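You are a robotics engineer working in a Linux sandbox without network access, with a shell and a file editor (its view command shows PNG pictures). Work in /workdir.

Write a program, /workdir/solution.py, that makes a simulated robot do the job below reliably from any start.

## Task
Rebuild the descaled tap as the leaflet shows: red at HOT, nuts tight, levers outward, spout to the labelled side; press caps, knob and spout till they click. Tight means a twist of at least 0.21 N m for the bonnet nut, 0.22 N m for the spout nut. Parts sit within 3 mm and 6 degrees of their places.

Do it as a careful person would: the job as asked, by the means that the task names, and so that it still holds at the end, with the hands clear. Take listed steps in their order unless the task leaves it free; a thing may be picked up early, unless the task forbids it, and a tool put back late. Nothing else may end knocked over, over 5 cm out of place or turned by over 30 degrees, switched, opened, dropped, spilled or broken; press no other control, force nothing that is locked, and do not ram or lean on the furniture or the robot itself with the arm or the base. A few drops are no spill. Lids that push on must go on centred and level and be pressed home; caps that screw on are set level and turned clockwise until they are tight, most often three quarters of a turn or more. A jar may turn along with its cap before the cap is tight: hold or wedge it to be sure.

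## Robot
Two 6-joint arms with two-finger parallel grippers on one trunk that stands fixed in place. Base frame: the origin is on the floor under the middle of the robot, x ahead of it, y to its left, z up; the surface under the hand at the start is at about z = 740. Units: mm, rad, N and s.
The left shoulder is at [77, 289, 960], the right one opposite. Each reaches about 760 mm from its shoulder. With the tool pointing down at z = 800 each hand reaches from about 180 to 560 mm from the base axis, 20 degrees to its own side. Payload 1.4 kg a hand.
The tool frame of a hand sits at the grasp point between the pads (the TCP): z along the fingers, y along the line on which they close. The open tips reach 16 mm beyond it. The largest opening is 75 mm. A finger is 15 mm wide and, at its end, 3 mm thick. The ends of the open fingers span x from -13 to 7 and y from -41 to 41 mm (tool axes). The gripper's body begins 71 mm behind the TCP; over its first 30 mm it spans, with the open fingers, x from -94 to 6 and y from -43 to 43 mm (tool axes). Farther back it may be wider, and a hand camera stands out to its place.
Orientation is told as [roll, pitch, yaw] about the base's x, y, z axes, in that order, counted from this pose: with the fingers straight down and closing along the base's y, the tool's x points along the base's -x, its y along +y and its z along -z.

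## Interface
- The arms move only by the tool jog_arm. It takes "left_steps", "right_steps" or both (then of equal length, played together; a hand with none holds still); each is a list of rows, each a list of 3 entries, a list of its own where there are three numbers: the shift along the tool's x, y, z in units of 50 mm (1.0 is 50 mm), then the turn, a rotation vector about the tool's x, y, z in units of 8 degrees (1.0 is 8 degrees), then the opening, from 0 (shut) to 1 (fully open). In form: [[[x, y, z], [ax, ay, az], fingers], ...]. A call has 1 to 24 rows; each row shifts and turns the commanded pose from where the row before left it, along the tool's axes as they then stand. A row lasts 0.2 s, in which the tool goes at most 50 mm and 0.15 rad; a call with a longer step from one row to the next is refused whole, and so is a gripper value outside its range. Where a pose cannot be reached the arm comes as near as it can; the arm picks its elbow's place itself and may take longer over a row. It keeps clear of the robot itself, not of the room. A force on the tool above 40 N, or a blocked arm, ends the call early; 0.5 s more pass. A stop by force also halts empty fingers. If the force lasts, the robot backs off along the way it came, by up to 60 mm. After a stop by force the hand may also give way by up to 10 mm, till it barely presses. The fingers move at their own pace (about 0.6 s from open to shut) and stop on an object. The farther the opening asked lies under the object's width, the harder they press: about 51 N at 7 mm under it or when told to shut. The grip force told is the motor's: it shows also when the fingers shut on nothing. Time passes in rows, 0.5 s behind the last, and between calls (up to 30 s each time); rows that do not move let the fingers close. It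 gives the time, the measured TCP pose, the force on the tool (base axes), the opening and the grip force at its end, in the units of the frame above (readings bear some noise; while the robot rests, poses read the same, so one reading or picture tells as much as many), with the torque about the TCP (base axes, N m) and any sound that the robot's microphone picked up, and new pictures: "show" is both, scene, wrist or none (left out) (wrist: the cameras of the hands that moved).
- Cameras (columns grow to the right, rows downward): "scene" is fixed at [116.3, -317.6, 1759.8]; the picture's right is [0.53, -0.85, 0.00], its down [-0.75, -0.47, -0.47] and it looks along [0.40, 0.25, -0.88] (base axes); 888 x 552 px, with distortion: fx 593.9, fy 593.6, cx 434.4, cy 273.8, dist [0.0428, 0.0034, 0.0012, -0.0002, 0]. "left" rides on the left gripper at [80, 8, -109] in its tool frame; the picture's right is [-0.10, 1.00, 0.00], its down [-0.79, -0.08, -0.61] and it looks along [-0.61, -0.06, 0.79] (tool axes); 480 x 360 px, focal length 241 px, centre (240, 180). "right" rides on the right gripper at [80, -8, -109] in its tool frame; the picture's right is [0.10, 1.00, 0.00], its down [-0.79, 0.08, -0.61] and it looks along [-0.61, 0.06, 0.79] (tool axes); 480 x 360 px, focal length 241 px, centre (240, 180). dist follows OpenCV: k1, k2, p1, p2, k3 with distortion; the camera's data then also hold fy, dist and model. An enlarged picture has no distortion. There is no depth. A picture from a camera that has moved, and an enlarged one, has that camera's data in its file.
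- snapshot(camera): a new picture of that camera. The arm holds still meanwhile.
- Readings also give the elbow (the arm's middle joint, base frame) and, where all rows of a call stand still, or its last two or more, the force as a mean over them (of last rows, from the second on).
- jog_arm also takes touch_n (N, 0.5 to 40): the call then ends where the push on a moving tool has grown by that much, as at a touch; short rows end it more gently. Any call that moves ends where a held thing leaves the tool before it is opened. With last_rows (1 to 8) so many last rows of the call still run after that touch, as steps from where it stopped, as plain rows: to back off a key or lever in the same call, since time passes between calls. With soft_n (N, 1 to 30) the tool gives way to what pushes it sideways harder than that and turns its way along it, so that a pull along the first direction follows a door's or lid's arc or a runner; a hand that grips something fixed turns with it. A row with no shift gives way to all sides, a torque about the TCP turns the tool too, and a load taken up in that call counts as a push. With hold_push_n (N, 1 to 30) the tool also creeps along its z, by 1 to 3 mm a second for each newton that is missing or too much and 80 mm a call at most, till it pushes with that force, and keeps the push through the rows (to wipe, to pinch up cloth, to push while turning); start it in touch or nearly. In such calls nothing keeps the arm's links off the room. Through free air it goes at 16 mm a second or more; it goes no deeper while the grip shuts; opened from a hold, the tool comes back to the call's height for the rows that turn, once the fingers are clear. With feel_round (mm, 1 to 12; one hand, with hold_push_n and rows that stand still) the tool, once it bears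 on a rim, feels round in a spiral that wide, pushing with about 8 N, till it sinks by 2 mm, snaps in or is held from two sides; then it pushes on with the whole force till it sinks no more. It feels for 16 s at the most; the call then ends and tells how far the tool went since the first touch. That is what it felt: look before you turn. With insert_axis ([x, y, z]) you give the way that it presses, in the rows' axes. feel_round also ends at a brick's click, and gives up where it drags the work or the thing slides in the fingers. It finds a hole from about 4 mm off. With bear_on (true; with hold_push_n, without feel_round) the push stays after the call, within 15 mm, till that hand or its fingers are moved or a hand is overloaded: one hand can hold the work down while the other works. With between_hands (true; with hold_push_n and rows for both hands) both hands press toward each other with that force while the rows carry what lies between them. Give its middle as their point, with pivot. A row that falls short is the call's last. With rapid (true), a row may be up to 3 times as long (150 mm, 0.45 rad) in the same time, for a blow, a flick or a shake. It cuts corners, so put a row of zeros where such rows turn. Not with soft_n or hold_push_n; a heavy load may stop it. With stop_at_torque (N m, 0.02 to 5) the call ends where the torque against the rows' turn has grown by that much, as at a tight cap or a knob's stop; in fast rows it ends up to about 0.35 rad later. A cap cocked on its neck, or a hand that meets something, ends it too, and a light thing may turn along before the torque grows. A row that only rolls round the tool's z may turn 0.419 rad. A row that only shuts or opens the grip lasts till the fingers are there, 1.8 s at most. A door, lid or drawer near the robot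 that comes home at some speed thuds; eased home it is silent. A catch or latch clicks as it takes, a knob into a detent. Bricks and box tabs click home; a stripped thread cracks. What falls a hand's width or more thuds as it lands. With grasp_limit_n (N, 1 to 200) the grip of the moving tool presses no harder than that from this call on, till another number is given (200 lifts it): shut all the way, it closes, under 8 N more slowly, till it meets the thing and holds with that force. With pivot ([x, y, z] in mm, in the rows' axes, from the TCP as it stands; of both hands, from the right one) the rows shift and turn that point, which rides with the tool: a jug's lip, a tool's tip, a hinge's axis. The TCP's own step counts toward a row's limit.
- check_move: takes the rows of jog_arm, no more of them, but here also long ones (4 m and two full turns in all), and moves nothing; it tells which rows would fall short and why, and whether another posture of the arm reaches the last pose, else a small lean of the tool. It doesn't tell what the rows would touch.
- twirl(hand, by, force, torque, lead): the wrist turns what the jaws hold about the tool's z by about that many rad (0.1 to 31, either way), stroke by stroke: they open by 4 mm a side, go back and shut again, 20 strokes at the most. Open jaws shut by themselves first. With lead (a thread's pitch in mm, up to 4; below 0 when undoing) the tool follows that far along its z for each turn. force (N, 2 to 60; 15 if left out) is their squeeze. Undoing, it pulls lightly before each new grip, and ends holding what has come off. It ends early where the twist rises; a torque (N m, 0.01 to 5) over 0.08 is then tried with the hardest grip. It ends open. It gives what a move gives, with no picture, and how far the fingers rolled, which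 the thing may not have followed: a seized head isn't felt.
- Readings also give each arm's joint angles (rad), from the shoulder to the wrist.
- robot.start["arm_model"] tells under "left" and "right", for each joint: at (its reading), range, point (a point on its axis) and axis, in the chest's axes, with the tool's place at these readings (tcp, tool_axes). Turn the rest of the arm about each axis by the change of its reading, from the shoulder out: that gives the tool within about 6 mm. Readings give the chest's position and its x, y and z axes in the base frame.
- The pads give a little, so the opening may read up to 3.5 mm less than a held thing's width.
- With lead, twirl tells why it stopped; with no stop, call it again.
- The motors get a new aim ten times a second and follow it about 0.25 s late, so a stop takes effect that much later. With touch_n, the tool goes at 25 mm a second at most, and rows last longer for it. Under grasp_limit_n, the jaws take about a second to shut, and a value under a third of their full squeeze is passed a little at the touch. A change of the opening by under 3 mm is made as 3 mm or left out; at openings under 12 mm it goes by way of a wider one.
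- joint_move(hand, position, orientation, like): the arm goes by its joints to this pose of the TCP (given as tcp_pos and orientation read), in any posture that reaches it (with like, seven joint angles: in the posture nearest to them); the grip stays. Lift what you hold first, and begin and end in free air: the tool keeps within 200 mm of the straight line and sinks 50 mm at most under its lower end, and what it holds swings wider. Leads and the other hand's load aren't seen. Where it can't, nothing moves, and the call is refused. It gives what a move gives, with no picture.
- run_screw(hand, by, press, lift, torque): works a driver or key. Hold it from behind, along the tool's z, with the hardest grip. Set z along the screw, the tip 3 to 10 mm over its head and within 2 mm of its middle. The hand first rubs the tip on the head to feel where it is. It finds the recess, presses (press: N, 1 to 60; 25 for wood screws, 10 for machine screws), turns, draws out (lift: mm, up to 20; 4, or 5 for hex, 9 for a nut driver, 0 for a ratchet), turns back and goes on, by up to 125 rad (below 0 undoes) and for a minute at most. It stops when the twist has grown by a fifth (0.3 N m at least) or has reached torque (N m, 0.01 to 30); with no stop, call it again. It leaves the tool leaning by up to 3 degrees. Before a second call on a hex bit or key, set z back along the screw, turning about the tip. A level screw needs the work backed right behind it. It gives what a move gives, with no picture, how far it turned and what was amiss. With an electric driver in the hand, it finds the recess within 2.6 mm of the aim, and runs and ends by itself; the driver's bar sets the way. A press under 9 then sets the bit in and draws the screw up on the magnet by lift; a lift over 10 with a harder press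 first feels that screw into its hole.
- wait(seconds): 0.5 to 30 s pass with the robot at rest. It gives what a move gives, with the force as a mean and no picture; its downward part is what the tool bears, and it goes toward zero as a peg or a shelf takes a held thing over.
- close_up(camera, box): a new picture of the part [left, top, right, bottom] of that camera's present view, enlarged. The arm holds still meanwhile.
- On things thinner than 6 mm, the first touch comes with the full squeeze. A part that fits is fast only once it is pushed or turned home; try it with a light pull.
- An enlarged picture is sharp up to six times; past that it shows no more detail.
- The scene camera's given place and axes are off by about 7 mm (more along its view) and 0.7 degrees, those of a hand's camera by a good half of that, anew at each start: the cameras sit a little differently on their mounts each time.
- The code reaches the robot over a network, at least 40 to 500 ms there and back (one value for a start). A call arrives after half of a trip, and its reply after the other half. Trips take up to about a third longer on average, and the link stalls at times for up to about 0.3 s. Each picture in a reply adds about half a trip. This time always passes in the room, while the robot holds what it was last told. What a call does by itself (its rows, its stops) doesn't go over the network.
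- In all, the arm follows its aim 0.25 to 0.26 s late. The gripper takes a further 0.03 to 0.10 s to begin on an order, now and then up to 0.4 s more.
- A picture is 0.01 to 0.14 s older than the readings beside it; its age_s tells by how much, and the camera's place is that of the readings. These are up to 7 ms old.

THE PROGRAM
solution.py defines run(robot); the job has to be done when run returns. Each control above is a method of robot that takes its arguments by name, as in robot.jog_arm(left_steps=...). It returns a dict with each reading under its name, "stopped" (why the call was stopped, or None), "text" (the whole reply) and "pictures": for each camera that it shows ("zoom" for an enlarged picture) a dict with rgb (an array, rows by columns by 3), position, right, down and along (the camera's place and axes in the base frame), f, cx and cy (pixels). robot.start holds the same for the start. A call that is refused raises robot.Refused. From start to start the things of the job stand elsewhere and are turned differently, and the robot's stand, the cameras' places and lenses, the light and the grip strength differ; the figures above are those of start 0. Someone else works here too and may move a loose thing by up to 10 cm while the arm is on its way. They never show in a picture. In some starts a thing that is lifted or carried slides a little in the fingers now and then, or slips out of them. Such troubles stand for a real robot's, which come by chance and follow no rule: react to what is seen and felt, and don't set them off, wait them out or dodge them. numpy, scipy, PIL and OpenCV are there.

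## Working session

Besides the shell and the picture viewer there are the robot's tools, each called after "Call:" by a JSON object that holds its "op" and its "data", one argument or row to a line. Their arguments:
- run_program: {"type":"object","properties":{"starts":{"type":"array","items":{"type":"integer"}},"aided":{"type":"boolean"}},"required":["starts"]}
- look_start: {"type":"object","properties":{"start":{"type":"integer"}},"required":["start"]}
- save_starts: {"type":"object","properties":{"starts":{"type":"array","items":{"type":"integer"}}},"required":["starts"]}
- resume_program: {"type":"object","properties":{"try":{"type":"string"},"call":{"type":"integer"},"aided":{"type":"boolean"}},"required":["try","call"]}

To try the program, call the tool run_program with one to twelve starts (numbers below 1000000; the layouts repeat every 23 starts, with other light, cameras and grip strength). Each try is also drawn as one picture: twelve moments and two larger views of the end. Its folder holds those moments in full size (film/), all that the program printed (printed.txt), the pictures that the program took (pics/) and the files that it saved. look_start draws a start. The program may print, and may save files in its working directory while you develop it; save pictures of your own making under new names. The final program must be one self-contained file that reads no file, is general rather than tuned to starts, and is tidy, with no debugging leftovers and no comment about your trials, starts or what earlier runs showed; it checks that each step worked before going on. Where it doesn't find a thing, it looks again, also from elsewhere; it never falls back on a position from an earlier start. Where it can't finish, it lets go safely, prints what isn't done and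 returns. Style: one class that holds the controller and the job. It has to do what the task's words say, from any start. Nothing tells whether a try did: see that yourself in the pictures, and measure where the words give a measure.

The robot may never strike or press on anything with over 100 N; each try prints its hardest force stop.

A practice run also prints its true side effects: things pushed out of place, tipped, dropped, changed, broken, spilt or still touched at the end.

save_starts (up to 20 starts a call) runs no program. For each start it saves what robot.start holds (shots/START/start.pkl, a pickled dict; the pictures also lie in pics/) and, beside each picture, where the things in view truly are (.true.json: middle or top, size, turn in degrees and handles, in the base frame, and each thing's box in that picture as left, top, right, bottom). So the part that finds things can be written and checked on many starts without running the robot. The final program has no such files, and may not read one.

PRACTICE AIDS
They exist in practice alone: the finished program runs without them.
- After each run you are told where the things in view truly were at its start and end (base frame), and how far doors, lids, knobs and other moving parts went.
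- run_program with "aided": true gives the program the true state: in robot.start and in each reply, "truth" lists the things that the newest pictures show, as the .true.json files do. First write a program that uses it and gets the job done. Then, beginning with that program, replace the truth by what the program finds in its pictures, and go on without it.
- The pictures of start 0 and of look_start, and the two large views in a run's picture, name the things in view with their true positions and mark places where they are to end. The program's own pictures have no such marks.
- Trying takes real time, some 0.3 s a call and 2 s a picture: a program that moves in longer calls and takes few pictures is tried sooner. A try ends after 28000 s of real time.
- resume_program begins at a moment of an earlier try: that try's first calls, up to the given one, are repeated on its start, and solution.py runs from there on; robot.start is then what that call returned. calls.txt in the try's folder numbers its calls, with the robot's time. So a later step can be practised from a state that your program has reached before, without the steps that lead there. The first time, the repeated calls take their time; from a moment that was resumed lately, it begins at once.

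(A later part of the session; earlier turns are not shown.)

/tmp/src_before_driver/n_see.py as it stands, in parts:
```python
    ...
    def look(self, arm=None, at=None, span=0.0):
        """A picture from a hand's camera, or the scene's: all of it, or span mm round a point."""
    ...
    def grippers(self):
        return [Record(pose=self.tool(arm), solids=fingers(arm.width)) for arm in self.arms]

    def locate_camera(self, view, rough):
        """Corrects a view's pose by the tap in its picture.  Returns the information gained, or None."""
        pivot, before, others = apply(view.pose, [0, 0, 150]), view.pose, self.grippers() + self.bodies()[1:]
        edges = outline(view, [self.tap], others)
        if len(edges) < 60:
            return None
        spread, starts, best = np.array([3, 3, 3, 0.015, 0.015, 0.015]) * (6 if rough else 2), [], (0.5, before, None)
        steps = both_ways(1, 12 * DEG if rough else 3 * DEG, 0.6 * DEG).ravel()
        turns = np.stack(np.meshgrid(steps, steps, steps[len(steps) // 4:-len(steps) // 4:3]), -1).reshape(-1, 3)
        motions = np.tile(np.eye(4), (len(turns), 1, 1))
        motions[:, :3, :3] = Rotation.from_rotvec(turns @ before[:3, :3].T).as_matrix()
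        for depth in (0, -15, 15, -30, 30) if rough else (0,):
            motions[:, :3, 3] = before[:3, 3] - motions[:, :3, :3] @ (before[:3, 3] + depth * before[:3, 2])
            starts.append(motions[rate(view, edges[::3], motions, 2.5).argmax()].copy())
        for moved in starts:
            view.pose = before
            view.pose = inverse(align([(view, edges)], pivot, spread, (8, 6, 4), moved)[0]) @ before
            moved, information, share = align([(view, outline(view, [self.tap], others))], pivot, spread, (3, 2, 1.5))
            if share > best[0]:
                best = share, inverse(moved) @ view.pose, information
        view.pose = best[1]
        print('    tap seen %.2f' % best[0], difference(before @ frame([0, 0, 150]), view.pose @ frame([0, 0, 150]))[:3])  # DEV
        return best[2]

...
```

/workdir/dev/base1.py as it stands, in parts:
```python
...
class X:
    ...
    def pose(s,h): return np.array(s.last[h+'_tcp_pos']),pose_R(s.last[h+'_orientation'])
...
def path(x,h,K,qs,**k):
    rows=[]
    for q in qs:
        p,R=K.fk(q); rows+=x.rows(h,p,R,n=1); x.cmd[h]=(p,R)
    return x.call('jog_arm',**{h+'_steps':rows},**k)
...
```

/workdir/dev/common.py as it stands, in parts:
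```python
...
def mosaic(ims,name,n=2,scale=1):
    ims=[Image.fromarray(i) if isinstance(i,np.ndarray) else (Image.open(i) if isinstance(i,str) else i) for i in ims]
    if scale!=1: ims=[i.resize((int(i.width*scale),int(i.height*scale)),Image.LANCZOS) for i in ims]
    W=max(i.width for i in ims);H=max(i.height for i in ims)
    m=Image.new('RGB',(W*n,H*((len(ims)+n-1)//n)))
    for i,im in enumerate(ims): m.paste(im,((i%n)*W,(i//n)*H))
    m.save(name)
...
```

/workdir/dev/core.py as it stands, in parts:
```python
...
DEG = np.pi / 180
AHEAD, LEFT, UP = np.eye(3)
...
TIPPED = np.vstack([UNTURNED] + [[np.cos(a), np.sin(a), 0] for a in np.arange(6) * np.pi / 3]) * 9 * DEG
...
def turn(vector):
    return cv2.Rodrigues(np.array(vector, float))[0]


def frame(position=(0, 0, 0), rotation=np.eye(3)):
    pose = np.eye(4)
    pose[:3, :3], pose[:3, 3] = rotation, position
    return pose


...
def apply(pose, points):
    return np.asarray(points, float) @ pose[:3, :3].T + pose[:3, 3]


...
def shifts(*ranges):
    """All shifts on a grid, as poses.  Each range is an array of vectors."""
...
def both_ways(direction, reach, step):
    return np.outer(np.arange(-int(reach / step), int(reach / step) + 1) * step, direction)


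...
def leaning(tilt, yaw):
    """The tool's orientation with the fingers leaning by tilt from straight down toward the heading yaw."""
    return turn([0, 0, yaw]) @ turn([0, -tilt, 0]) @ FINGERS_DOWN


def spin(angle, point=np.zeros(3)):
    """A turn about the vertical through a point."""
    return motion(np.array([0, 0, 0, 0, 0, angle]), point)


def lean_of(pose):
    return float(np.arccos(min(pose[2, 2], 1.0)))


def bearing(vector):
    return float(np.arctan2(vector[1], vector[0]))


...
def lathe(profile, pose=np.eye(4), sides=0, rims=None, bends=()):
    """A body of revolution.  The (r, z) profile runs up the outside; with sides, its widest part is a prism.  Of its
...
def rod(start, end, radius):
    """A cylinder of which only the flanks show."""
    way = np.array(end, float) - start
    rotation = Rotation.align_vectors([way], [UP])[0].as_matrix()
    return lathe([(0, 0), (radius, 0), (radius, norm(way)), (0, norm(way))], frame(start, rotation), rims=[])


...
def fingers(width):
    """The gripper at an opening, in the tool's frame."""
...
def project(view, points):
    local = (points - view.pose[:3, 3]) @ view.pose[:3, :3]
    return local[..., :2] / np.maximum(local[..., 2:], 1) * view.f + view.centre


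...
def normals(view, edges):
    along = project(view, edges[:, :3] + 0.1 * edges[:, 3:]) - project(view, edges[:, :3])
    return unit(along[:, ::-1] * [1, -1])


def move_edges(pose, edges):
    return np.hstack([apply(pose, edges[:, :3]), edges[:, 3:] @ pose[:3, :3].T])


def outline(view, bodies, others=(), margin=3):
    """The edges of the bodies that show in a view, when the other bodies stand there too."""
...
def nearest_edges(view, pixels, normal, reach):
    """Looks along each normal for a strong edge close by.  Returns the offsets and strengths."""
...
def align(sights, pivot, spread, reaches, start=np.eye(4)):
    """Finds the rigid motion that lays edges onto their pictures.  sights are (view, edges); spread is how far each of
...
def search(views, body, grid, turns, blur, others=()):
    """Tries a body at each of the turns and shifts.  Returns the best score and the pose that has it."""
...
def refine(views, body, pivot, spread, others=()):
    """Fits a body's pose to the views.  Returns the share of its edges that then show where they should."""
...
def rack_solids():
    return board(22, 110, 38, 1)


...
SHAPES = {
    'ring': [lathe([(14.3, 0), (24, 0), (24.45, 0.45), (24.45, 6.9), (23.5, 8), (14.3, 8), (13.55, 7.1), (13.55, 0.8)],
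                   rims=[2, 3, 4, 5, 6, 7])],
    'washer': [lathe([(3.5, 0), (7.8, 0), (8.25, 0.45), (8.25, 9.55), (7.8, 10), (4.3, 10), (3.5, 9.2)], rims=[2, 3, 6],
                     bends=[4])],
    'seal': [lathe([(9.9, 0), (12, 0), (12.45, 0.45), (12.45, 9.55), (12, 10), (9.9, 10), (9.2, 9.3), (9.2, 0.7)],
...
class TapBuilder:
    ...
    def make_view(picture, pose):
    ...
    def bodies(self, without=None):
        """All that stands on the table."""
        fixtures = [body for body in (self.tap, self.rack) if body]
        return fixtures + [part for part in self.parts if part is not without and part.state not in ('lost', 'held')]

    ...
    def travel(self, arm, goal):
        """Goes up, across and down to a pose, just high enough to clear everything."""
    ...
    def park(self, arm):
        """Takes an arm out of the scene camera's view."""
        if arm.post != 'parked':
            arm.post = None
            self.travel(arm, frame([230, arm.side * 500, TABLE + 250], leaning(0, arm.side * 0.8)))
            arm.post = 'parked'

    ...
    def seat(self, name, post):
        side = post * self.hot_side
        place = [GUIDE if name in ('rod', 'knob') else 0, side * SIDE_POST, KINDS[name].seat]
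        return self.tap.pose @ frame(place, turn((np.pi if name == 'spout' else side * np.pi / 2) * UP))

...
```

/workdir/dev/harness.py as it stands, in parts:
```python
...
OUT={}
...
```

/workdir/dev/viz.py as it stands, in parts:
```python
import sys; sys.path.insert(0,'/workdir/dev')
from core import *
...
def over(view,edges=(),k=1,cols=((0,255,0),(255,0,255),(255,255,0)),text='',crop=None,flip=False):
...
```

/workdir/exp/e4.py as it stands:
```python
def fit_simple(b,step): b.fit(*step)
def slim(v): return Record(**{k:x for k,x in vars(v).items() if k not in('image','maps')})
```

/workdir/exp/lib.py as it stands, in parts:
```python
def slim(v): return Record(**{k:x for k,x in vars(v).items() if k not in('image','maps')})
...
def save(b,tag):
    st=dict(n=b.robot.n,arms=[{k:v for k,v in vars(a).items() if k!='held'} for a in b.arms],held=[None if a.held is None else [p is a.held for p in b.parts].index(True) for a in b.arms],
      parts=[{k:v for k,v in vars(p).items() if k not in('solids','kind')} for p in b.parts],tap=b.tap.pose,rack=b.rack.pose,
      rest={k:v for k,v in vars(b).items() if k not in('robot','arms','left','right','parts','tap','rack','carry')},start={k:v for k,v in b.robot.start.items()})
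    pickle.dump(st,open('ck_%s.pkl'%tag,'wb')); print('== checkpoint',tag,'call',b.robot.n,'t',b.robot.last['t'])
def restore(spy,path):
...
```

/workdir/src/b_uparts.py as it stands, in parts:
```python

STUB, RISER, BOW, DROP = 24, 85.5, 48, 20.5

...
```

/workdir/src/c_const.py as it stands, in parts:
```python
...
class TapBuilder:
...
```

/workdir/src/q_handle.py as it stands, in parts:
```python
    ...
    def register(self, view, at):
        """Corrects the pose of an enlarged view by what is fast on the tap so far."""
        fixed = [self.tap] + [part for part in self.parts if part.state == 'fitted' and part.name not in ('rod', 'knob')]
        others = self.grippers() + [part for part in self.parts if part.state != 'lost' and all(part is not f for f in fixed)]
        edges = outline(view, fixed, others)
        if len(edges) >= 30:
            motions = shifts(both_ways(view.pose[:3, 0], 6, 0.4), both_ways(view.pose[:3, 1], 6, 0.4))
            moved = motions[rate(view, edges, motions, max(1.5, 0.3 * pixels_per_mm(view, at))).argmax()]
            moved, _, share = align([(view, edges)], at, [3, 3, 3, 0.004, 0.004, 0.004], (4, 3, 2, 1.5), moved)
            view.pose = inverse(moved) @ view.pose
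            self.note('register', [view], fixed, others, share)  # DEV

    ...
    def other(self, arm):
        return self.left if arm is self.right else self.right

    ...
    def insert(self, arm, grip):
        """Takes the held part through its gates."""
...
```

View /workdir/m1.png

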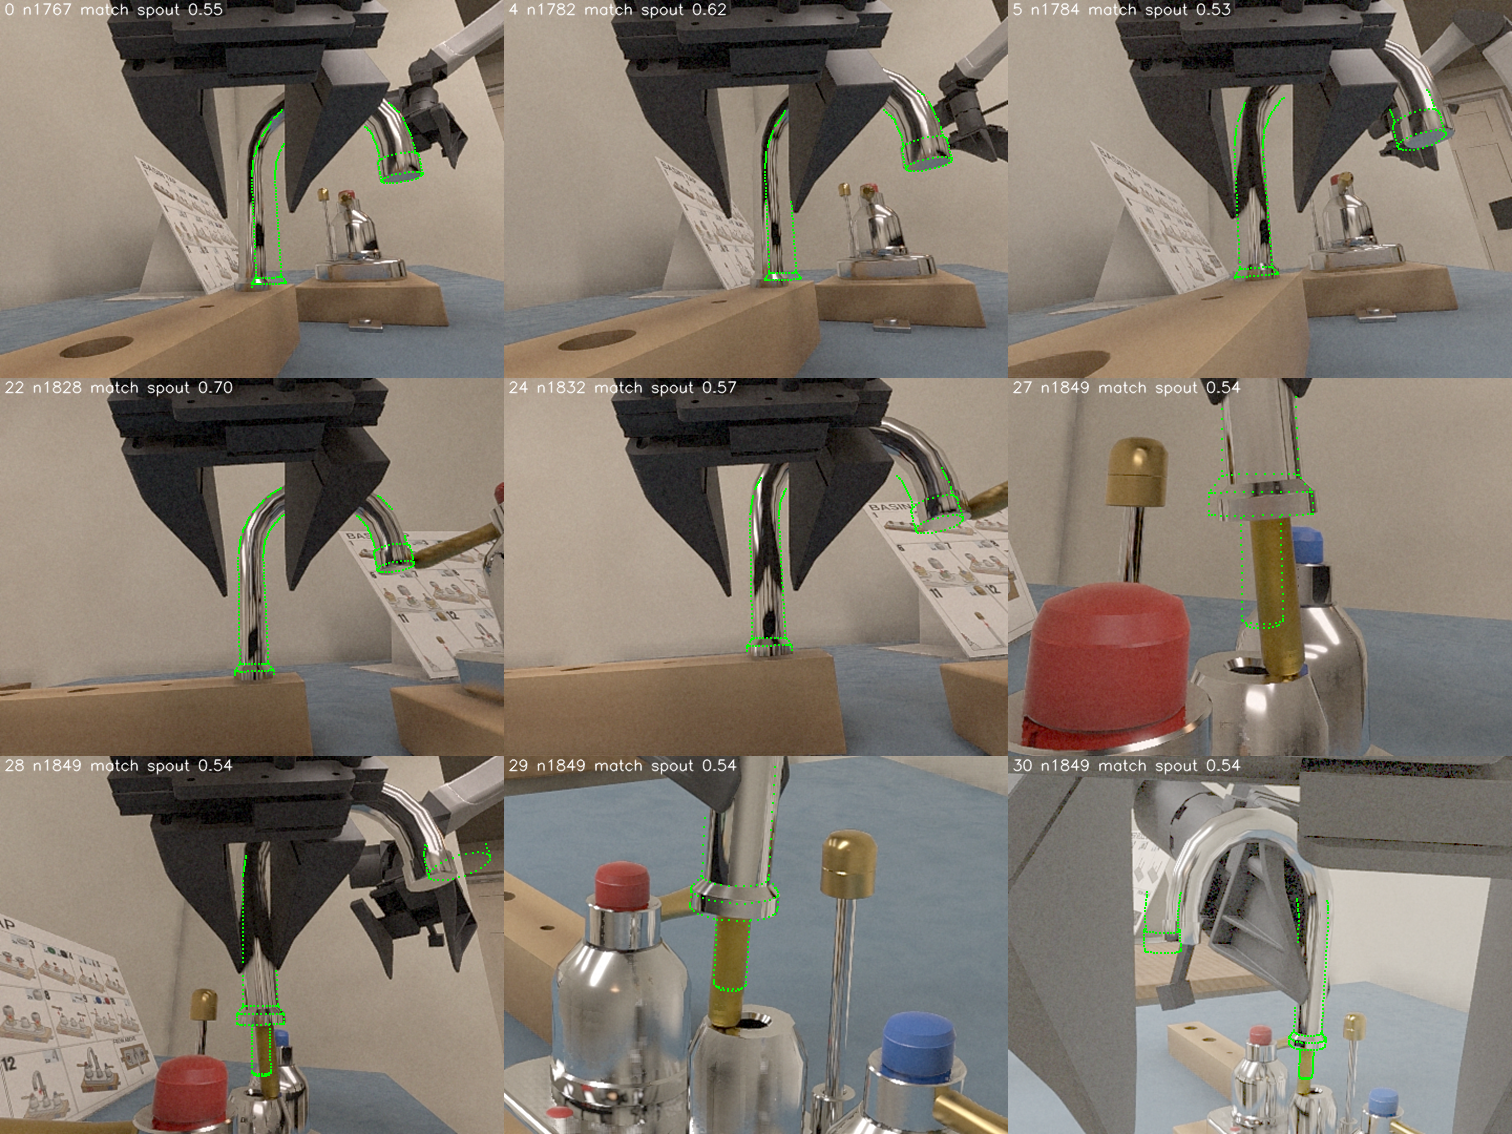

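```bash
cd /workdir && cat > dev/sf.py <<'X'
from viz import *
L=pickle.load(open('runs/039_start4/log.pkl','rb')); N=L['out']['notes']
def full(v):
    w=TapBuilder.make_view(dict(rgb=v.rgb,f=v.f,cx=v.centre[0]+.5,cy=v.centre[1]+.5),v.pose); w.grain=v.grain; return w
def mk(p):
    p=Record(**p); S=p.stub
    angles = np.linspace(0, np.pi, 11)
    bow = np.column_stack([p.bow * (1 - np.cos(angles)), 0 * angles, S + p.riser + p.bow * np.sin(angles)])
    riser = lathe([(0, 0), (p.rs-1, 0), (p.rs, 1), (p.rs, S), (12.45, S), (12.45, S + p.c1), (p.r, S + p.c2), (p.r, S + p.riser), (0, S + p.riser)], rims=[1, 2, 4, 5, 6])
    outlet = lathe([(0, -p.drop), (p.ro, -p.drop), (p.ro, p.lo - p.drop), (p.r, p.lo - p.drop), (p.r, 0), (0, 0)], frame(bow[-1]), rims=[1, 2])
    return [riser, outlet] + [rod(a, b, p.r) for a, b in zip(bow, bow[1:])]
p=dict(stub=36,riser=90,bow=48,drop=21,r=9.4,rs=4.7,c1=5,c2=9,ro=10.6,lo=11.6)
sp=[n['k'] for n in N if n['name']=='spout' and n['tag']=='match']
groups=[[0],[22],[24],[27,28,29,30]]+[[k for k in sp if N[k]['n']==n][:4] for n in sorted({N[k]['n'] for k in sp if 1880<N[k]['n']<1935})[::2]]
print(groups); G=[]
for g in groups:
    vs=[full(N[k]['view']) for k in g]; occ=[Record(pose=t,solids=fingers(w)) for t,w in N[g[0]]['arms']]
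    occ+= [Record(pose=frame([585,190,740],turn([0,0,0])),solids=rack_solids()),Record(pose=frame([520,-100,798]),solids=SHAPES['spout nut'])]
    b=Record(pose=N[g[0]]['poses'][0][1]@frame([0,0,-12]),solids=mk(p))
    if g==[0]: b.pose=frame([585,110,742],turn([0,0,np.pi])@turn([0,.035,0]))
    T=np.vstack([both_ways(UP,18*DEG,6*DEG)+t for t in TIPPED/3])
    b.pose=search(vs,b,shifts(*(both_ways(a,7,1.4) for a in np.eye(3))),T,2,occ)[1]
    for i in range(2): s=refine(vs,b,np.array([0,0,60.]),[5,5,5,.05,.05,.1],occ)
    print(g,round(s,2),b.pose[:3,3],bearing(b.pose[:3,0])/DEG,lean_of(b.pose)/DEG); G.append((vs,b.pose,occ))
def score(p,keep=False):
    so=mk(p); t=0
    for i,(vs,ps,occ) in enumerate(G):
        b=Record(pose=ps@frame([0,0,p0['stub']-p['stub']]),solids=so)
        sights=[(v,outline(v,[b],occ)) for v in vs]; mv=align(sights,apply(ps,[0,0,60.]),[5,5,5,.05,.05,.1],(3,2,1.5))[0]
        if keep: G[i]=(vs,mv@b.pose,occ)
        for v,e in sights:
            e=move_edges(mv,e); o,s=nearest_edges(v,project(v,e[:,:3]),normals(v,e),4); t+=np.mean(np.where(s>0,np.minimum(np.abs(o)/v.grain,2),2))
    return t
p0=dict(p); s0=score(p); print(s0)
for st in (1.5,.7,.3):
    for k in p:
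        for d in (st,-st):
            d*=(.3 if k in('r','rs','ro') else .5 if k in('c1','c2') else 1)
            while True:
                q=dict(p); q[k]+=d; s=score(q)
                if s<s0: p,s0=q,s
                else: break
    score(p,True); p0=dict(p); s0=score(p); print({k:round(v,2) for k,v in p.items()},s0)
ims=[]
for vs,ps,occ in G:
    b=Record(pose=ps,solids=mk(p)); print(round(refine(vs,b,np.array([0,0,60.]),[5,5,5,.05,.05,.1],occ),2),b.pose[:3,3])
    ims+=[over(v,[outline(v,[b],occ)],k=.8,flip=True) for v in vs]
mosaic(ims[:3]+ims[-1:]+ims[3:7]+ims[-4:],'m1.png',4)
X
time python3 dev/sf.py
```

```text
[[0], [22], [24], [27, 28, 29, 30], [67, 68, 69, 70], [87, 88, 89, 90], [107, 108, 109, 110]]
[0] 0.54 [584.49 113.19 739.65] 167.3019704147215 0.5527596159761313
[22] 0.8 [576.1  113.43 737.1 ] -96.71048708120219 4.720920933057142
[24] 0.55 [594.28 108.36 736.13] -115.7798774657405 2.367938632317186
[27, 28, 29, 30] 0.63 [ 508.69 -104.36  832.85] 154.0773013796174 3.59520370795236
[67, 68, 69, 70] 0.66 [ 516.05 -109.68  835.3 ] -175.24591408095196 0.9233284361224361
[87, 88, 89, 90] 0.75 [ 515.83 -106.66  830.14] 164.28325071457763 2.93309135526234
[107, 108, 109, 110] 0.73 [ 515.02 -109.72  839.91] -179.1823992054279 1.1475243941329618
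14.256278553490398
{'stub': 37.5, 'riser': 88.5, 'bow': 48, 'drop': 21, 'r': 9.4, 'rs': 4.7, 'c1': 5, 'c2': 8.25, 'ro': 9.7, 'lo': 11.6} 13.654553662986507
{'stub': 37.5, 'riser': 88.5, 'bow': 48.7, 'drop': 22.4, 'r': 8.98, 'rs': 4.91, 'c1': 5.35, 'c2': 8.25, 'ro': 9.7, 'lo': 11.6} 12.716082095641319
{'stub': 37.2, 'riser': 88.5, 'bow': 48.7, 'drop': 21.8, 'r': 8.8, 'rs': 4.82, 'c1': 5.35, 'c2': 8.25, 'ro': 9.7, 'lo': 11.3} 12.464849894872566
0.54 [583.84 117.22 739.33]
0.65 [575.15 113.57 736.86]
0.65 [592.72 107.51 735.63]
0.65 [ 508.35 -104.5   831.02]
0.79 [ 515.53 -110.47  834.31]
0.83 [ 515.73 -106.66  828.82]
0.75 [ 514.99 -110.17  838.67]
real	0m33.715s
user	0m32.661s
sys	0m1.149s
```

View /workdir/m1.png

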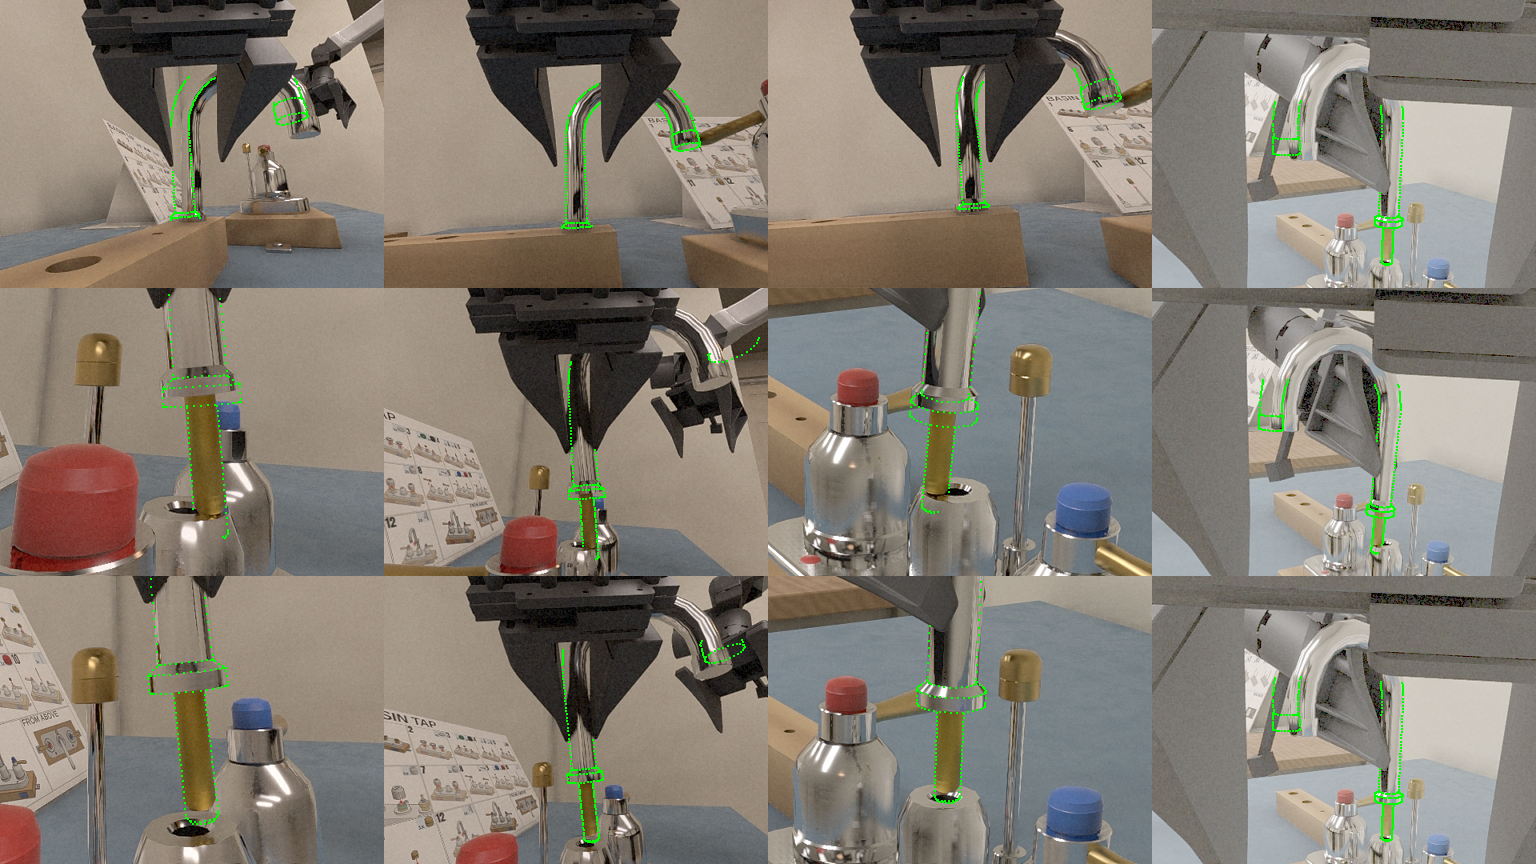

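```bash
cd /workdir && cat > /tmp/e.py <<'X'
import sys; sys.path.insert(0,'/workdir/dev'); from ed import *
sub('src/b_uparts.py',"24, 85.5, 48, 20.5","36, 90, 48, 21")
sub('src/n_see.py',"""    def locate_camera(self""","""    def landmarks(self):
        \"\"\"The tap with all that is fast on it so far, and the things that may hide it.\"\"\"
        fast = [part for part in self.parts if part.state == 'fitted' and part.name not in ('rod', 'knob', 'spout')]
        others = [body for body in self.bodies()[1:] + [arm.held for arm in self.arms if arm.held]
                  if not any(body is part for part in fast)]
        return [self.tap] + fast, others + self.grippers()

    def locate_camera(self""")
sub('src/n_see.py',"""        pivot, before, others = apply(view.pose, [0, 0, 150]), view.pose, self.grippers() + self.bodies()[1:]
        edges = outline(view, [self.tap], others)
""","""        pivot, before, (fixed, others) = apply(view.pose, [0, 0, 150]), view.pose, self.landmarks()
        edges = outline(view, fixed, others)
""")
sub('src/n_see.py',"outline(view, [self.tap], others))], pivot","outline(view, fixed, others))], pivot")
sub('src/q_handle.py',"""        fixed = [self.tap] + [part for part in self.parts if part.state == 'fitted' and part.name not in ('rod', 'knob')]
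        others = self.grippers() + [part for part in self.parts if part.state != 'lost' and all(part is not f for f in fixed)]
""","""        fixed, others = self.landmarks()
""")
X
python3 /tmp/e.py && cat > exp/m.py <<'X'
def main(spy):
    b=restore(spy,'/workdir/runs/038_start4/ck_18.pkl'); spy.n=2003
    p=b.parts[-1]; p.seat=b.seat('spout',0); p.pose=spin(18*DEG,p.seat[:3,3])@p.seat; p.state='fitted'
    for l in b.parts:
        if l.name=='lever' and l.seat[1,3]>-100: l.pose=spin(-73*DEG,l.seat[:3,3])@l.seat
    V=OUT['v']=[]; c=b.tap.pose[:3,3]
    for a in b.arms: a.in_step=False; a.post=None; a.opening=75
    def shoot(a):
        v=b.look(a); b.locate_camera(v,False); V.append((a.name,slim(v)))
        for pt,span in (((48,0,110),190),((96,0,112),70),((0,0,44),70),((48,0,172),70)):
            z=b.look(a,apply(p.pose,pt),span); z.pose=v.pose; V.append((a.name,slim(z)))
    for a in b.arms:
        b.park(b.other(a))
        for off,t,y in (([-165,235,215],30,55),([-70,180,160],30,85),([-140,130,200],25,50)):
            a.post=None; b.travel(a,frame(c+np.array(off)*[1,a.side,1],leaning(t*DEG,-a.side*y*DEG))); shoot(a)
    b.park(b.right); save(b,'shot')
X
dev/mk.sh exp/lib.py exp/e4.py exp/m.py
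```

```text
(no output)
```

Call:
{"op": "resume_program", "data": {
  "try": "039_start4",
  "call": 2003
}}

```text
start 4: the program ran to its end; ended at 3704 s after 46 calls; force stops 1, the hardest at 48 N; side effects: none; picture: runs/040_start4/film.png
truly, at the start (base frame, mm): trim ring middle [406.0, -224.0, 744.0], turned -99.0 degrees; trim ring middle [378.0, -322.0, 744.0], turned -89.0 degrees; trim ring middle [421.0, -468.0, 744.0], turned -68.0 degrees; seat washer middle [407.0, 106.0, 745.0], turned -110.0 degrees; red cartridge middle [585.0, 220.0, 791.0], turned -90.0 degrees; valve bell middle [456.0, -318.0, 761.0], turned -94.0 degrees; tap lever middle [654.0, -234.0, 746.0], turned -107.0 degrees; seat washer middle [395.0, 159.0, 745.0], turned -57.0 degrees; blue cartridge middle [585.0, 275.0, 791.0], turned -90.0 degrees; valve bell middle [466.0, -394.0, 761.0], turned -99.0 degrees; tap lever middle [647.0, -447.0, 746.0], turned -127.0 degrees; spout seal middle [421.0, 46.0, 745.0], turned -59.0 degrees; lift rod middle [585.0, 165.0, 785.0], turned -90.0 degrees; bonnet nut middle [490.0, 169.0, 747.0], turned -106.0 degrees; red index cap middle [553.0, -404.0, 746.0], turned -92.0 degrees; bonnet nut middle [437.0, 271.0, 747.0], turned -120.0 degrees
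truly, at the end (base frame, mm): trim ring middle [519.0, -101.0, 794.0], turned -101.0 degrees; trim ring middle [519.0, -24.0, 794.0], turned -54.0 degrees; trim ring middle [520.0, -176.0, 794.0], turned -29.0 degrees; valve bell middle [519.0, -24.0, 819.0], turned -58.0 degrees; tap lever middle [521.0, -202.0, 846.0], turned -88.0 degrees; valve bell middle [519.0, -176.0, 819.0], turned -70.0 degrees; tap lever middle [545.0, -16.0, 846.0], turned 17.0 degrees; lift rod middle [553.0, -101.0, 835.0], turned -89.0 degrees; red index cap middle [520.0, -24.0, 860.0], turned -49.0 degrees; blue index cap middle [520.0, -176.0, 860.0], turned -48.0 degrees; spout nut middle [520.0, -100.0, 818.0], turned -36.0 degrees; swan neck spout middle [475.0, -114.0, 894.0], turned -72.0 degrees; rod knob middle [553.0, -101.0, 882.0], turned -68.0 degrees
    tap seen 0.70 [0.4  2.94 0.03]
    tap seen 0.71 [-0.77 -0.28  0.9 ]
    tap seen 0.68 [-1.81  3.43 -0.96]
    tap seen 0.69 [ 0.25 -2.82 -0.04]
    tap seen 0.65 [-0.77 -0.46  1.6 ]
    tap seen 0.75 [-0.5  -3.06 -1.02]
== checkpoint shot call 2049 t 3704.1
calls 2049 sim t 3704.1 real 37 cpu 3
```

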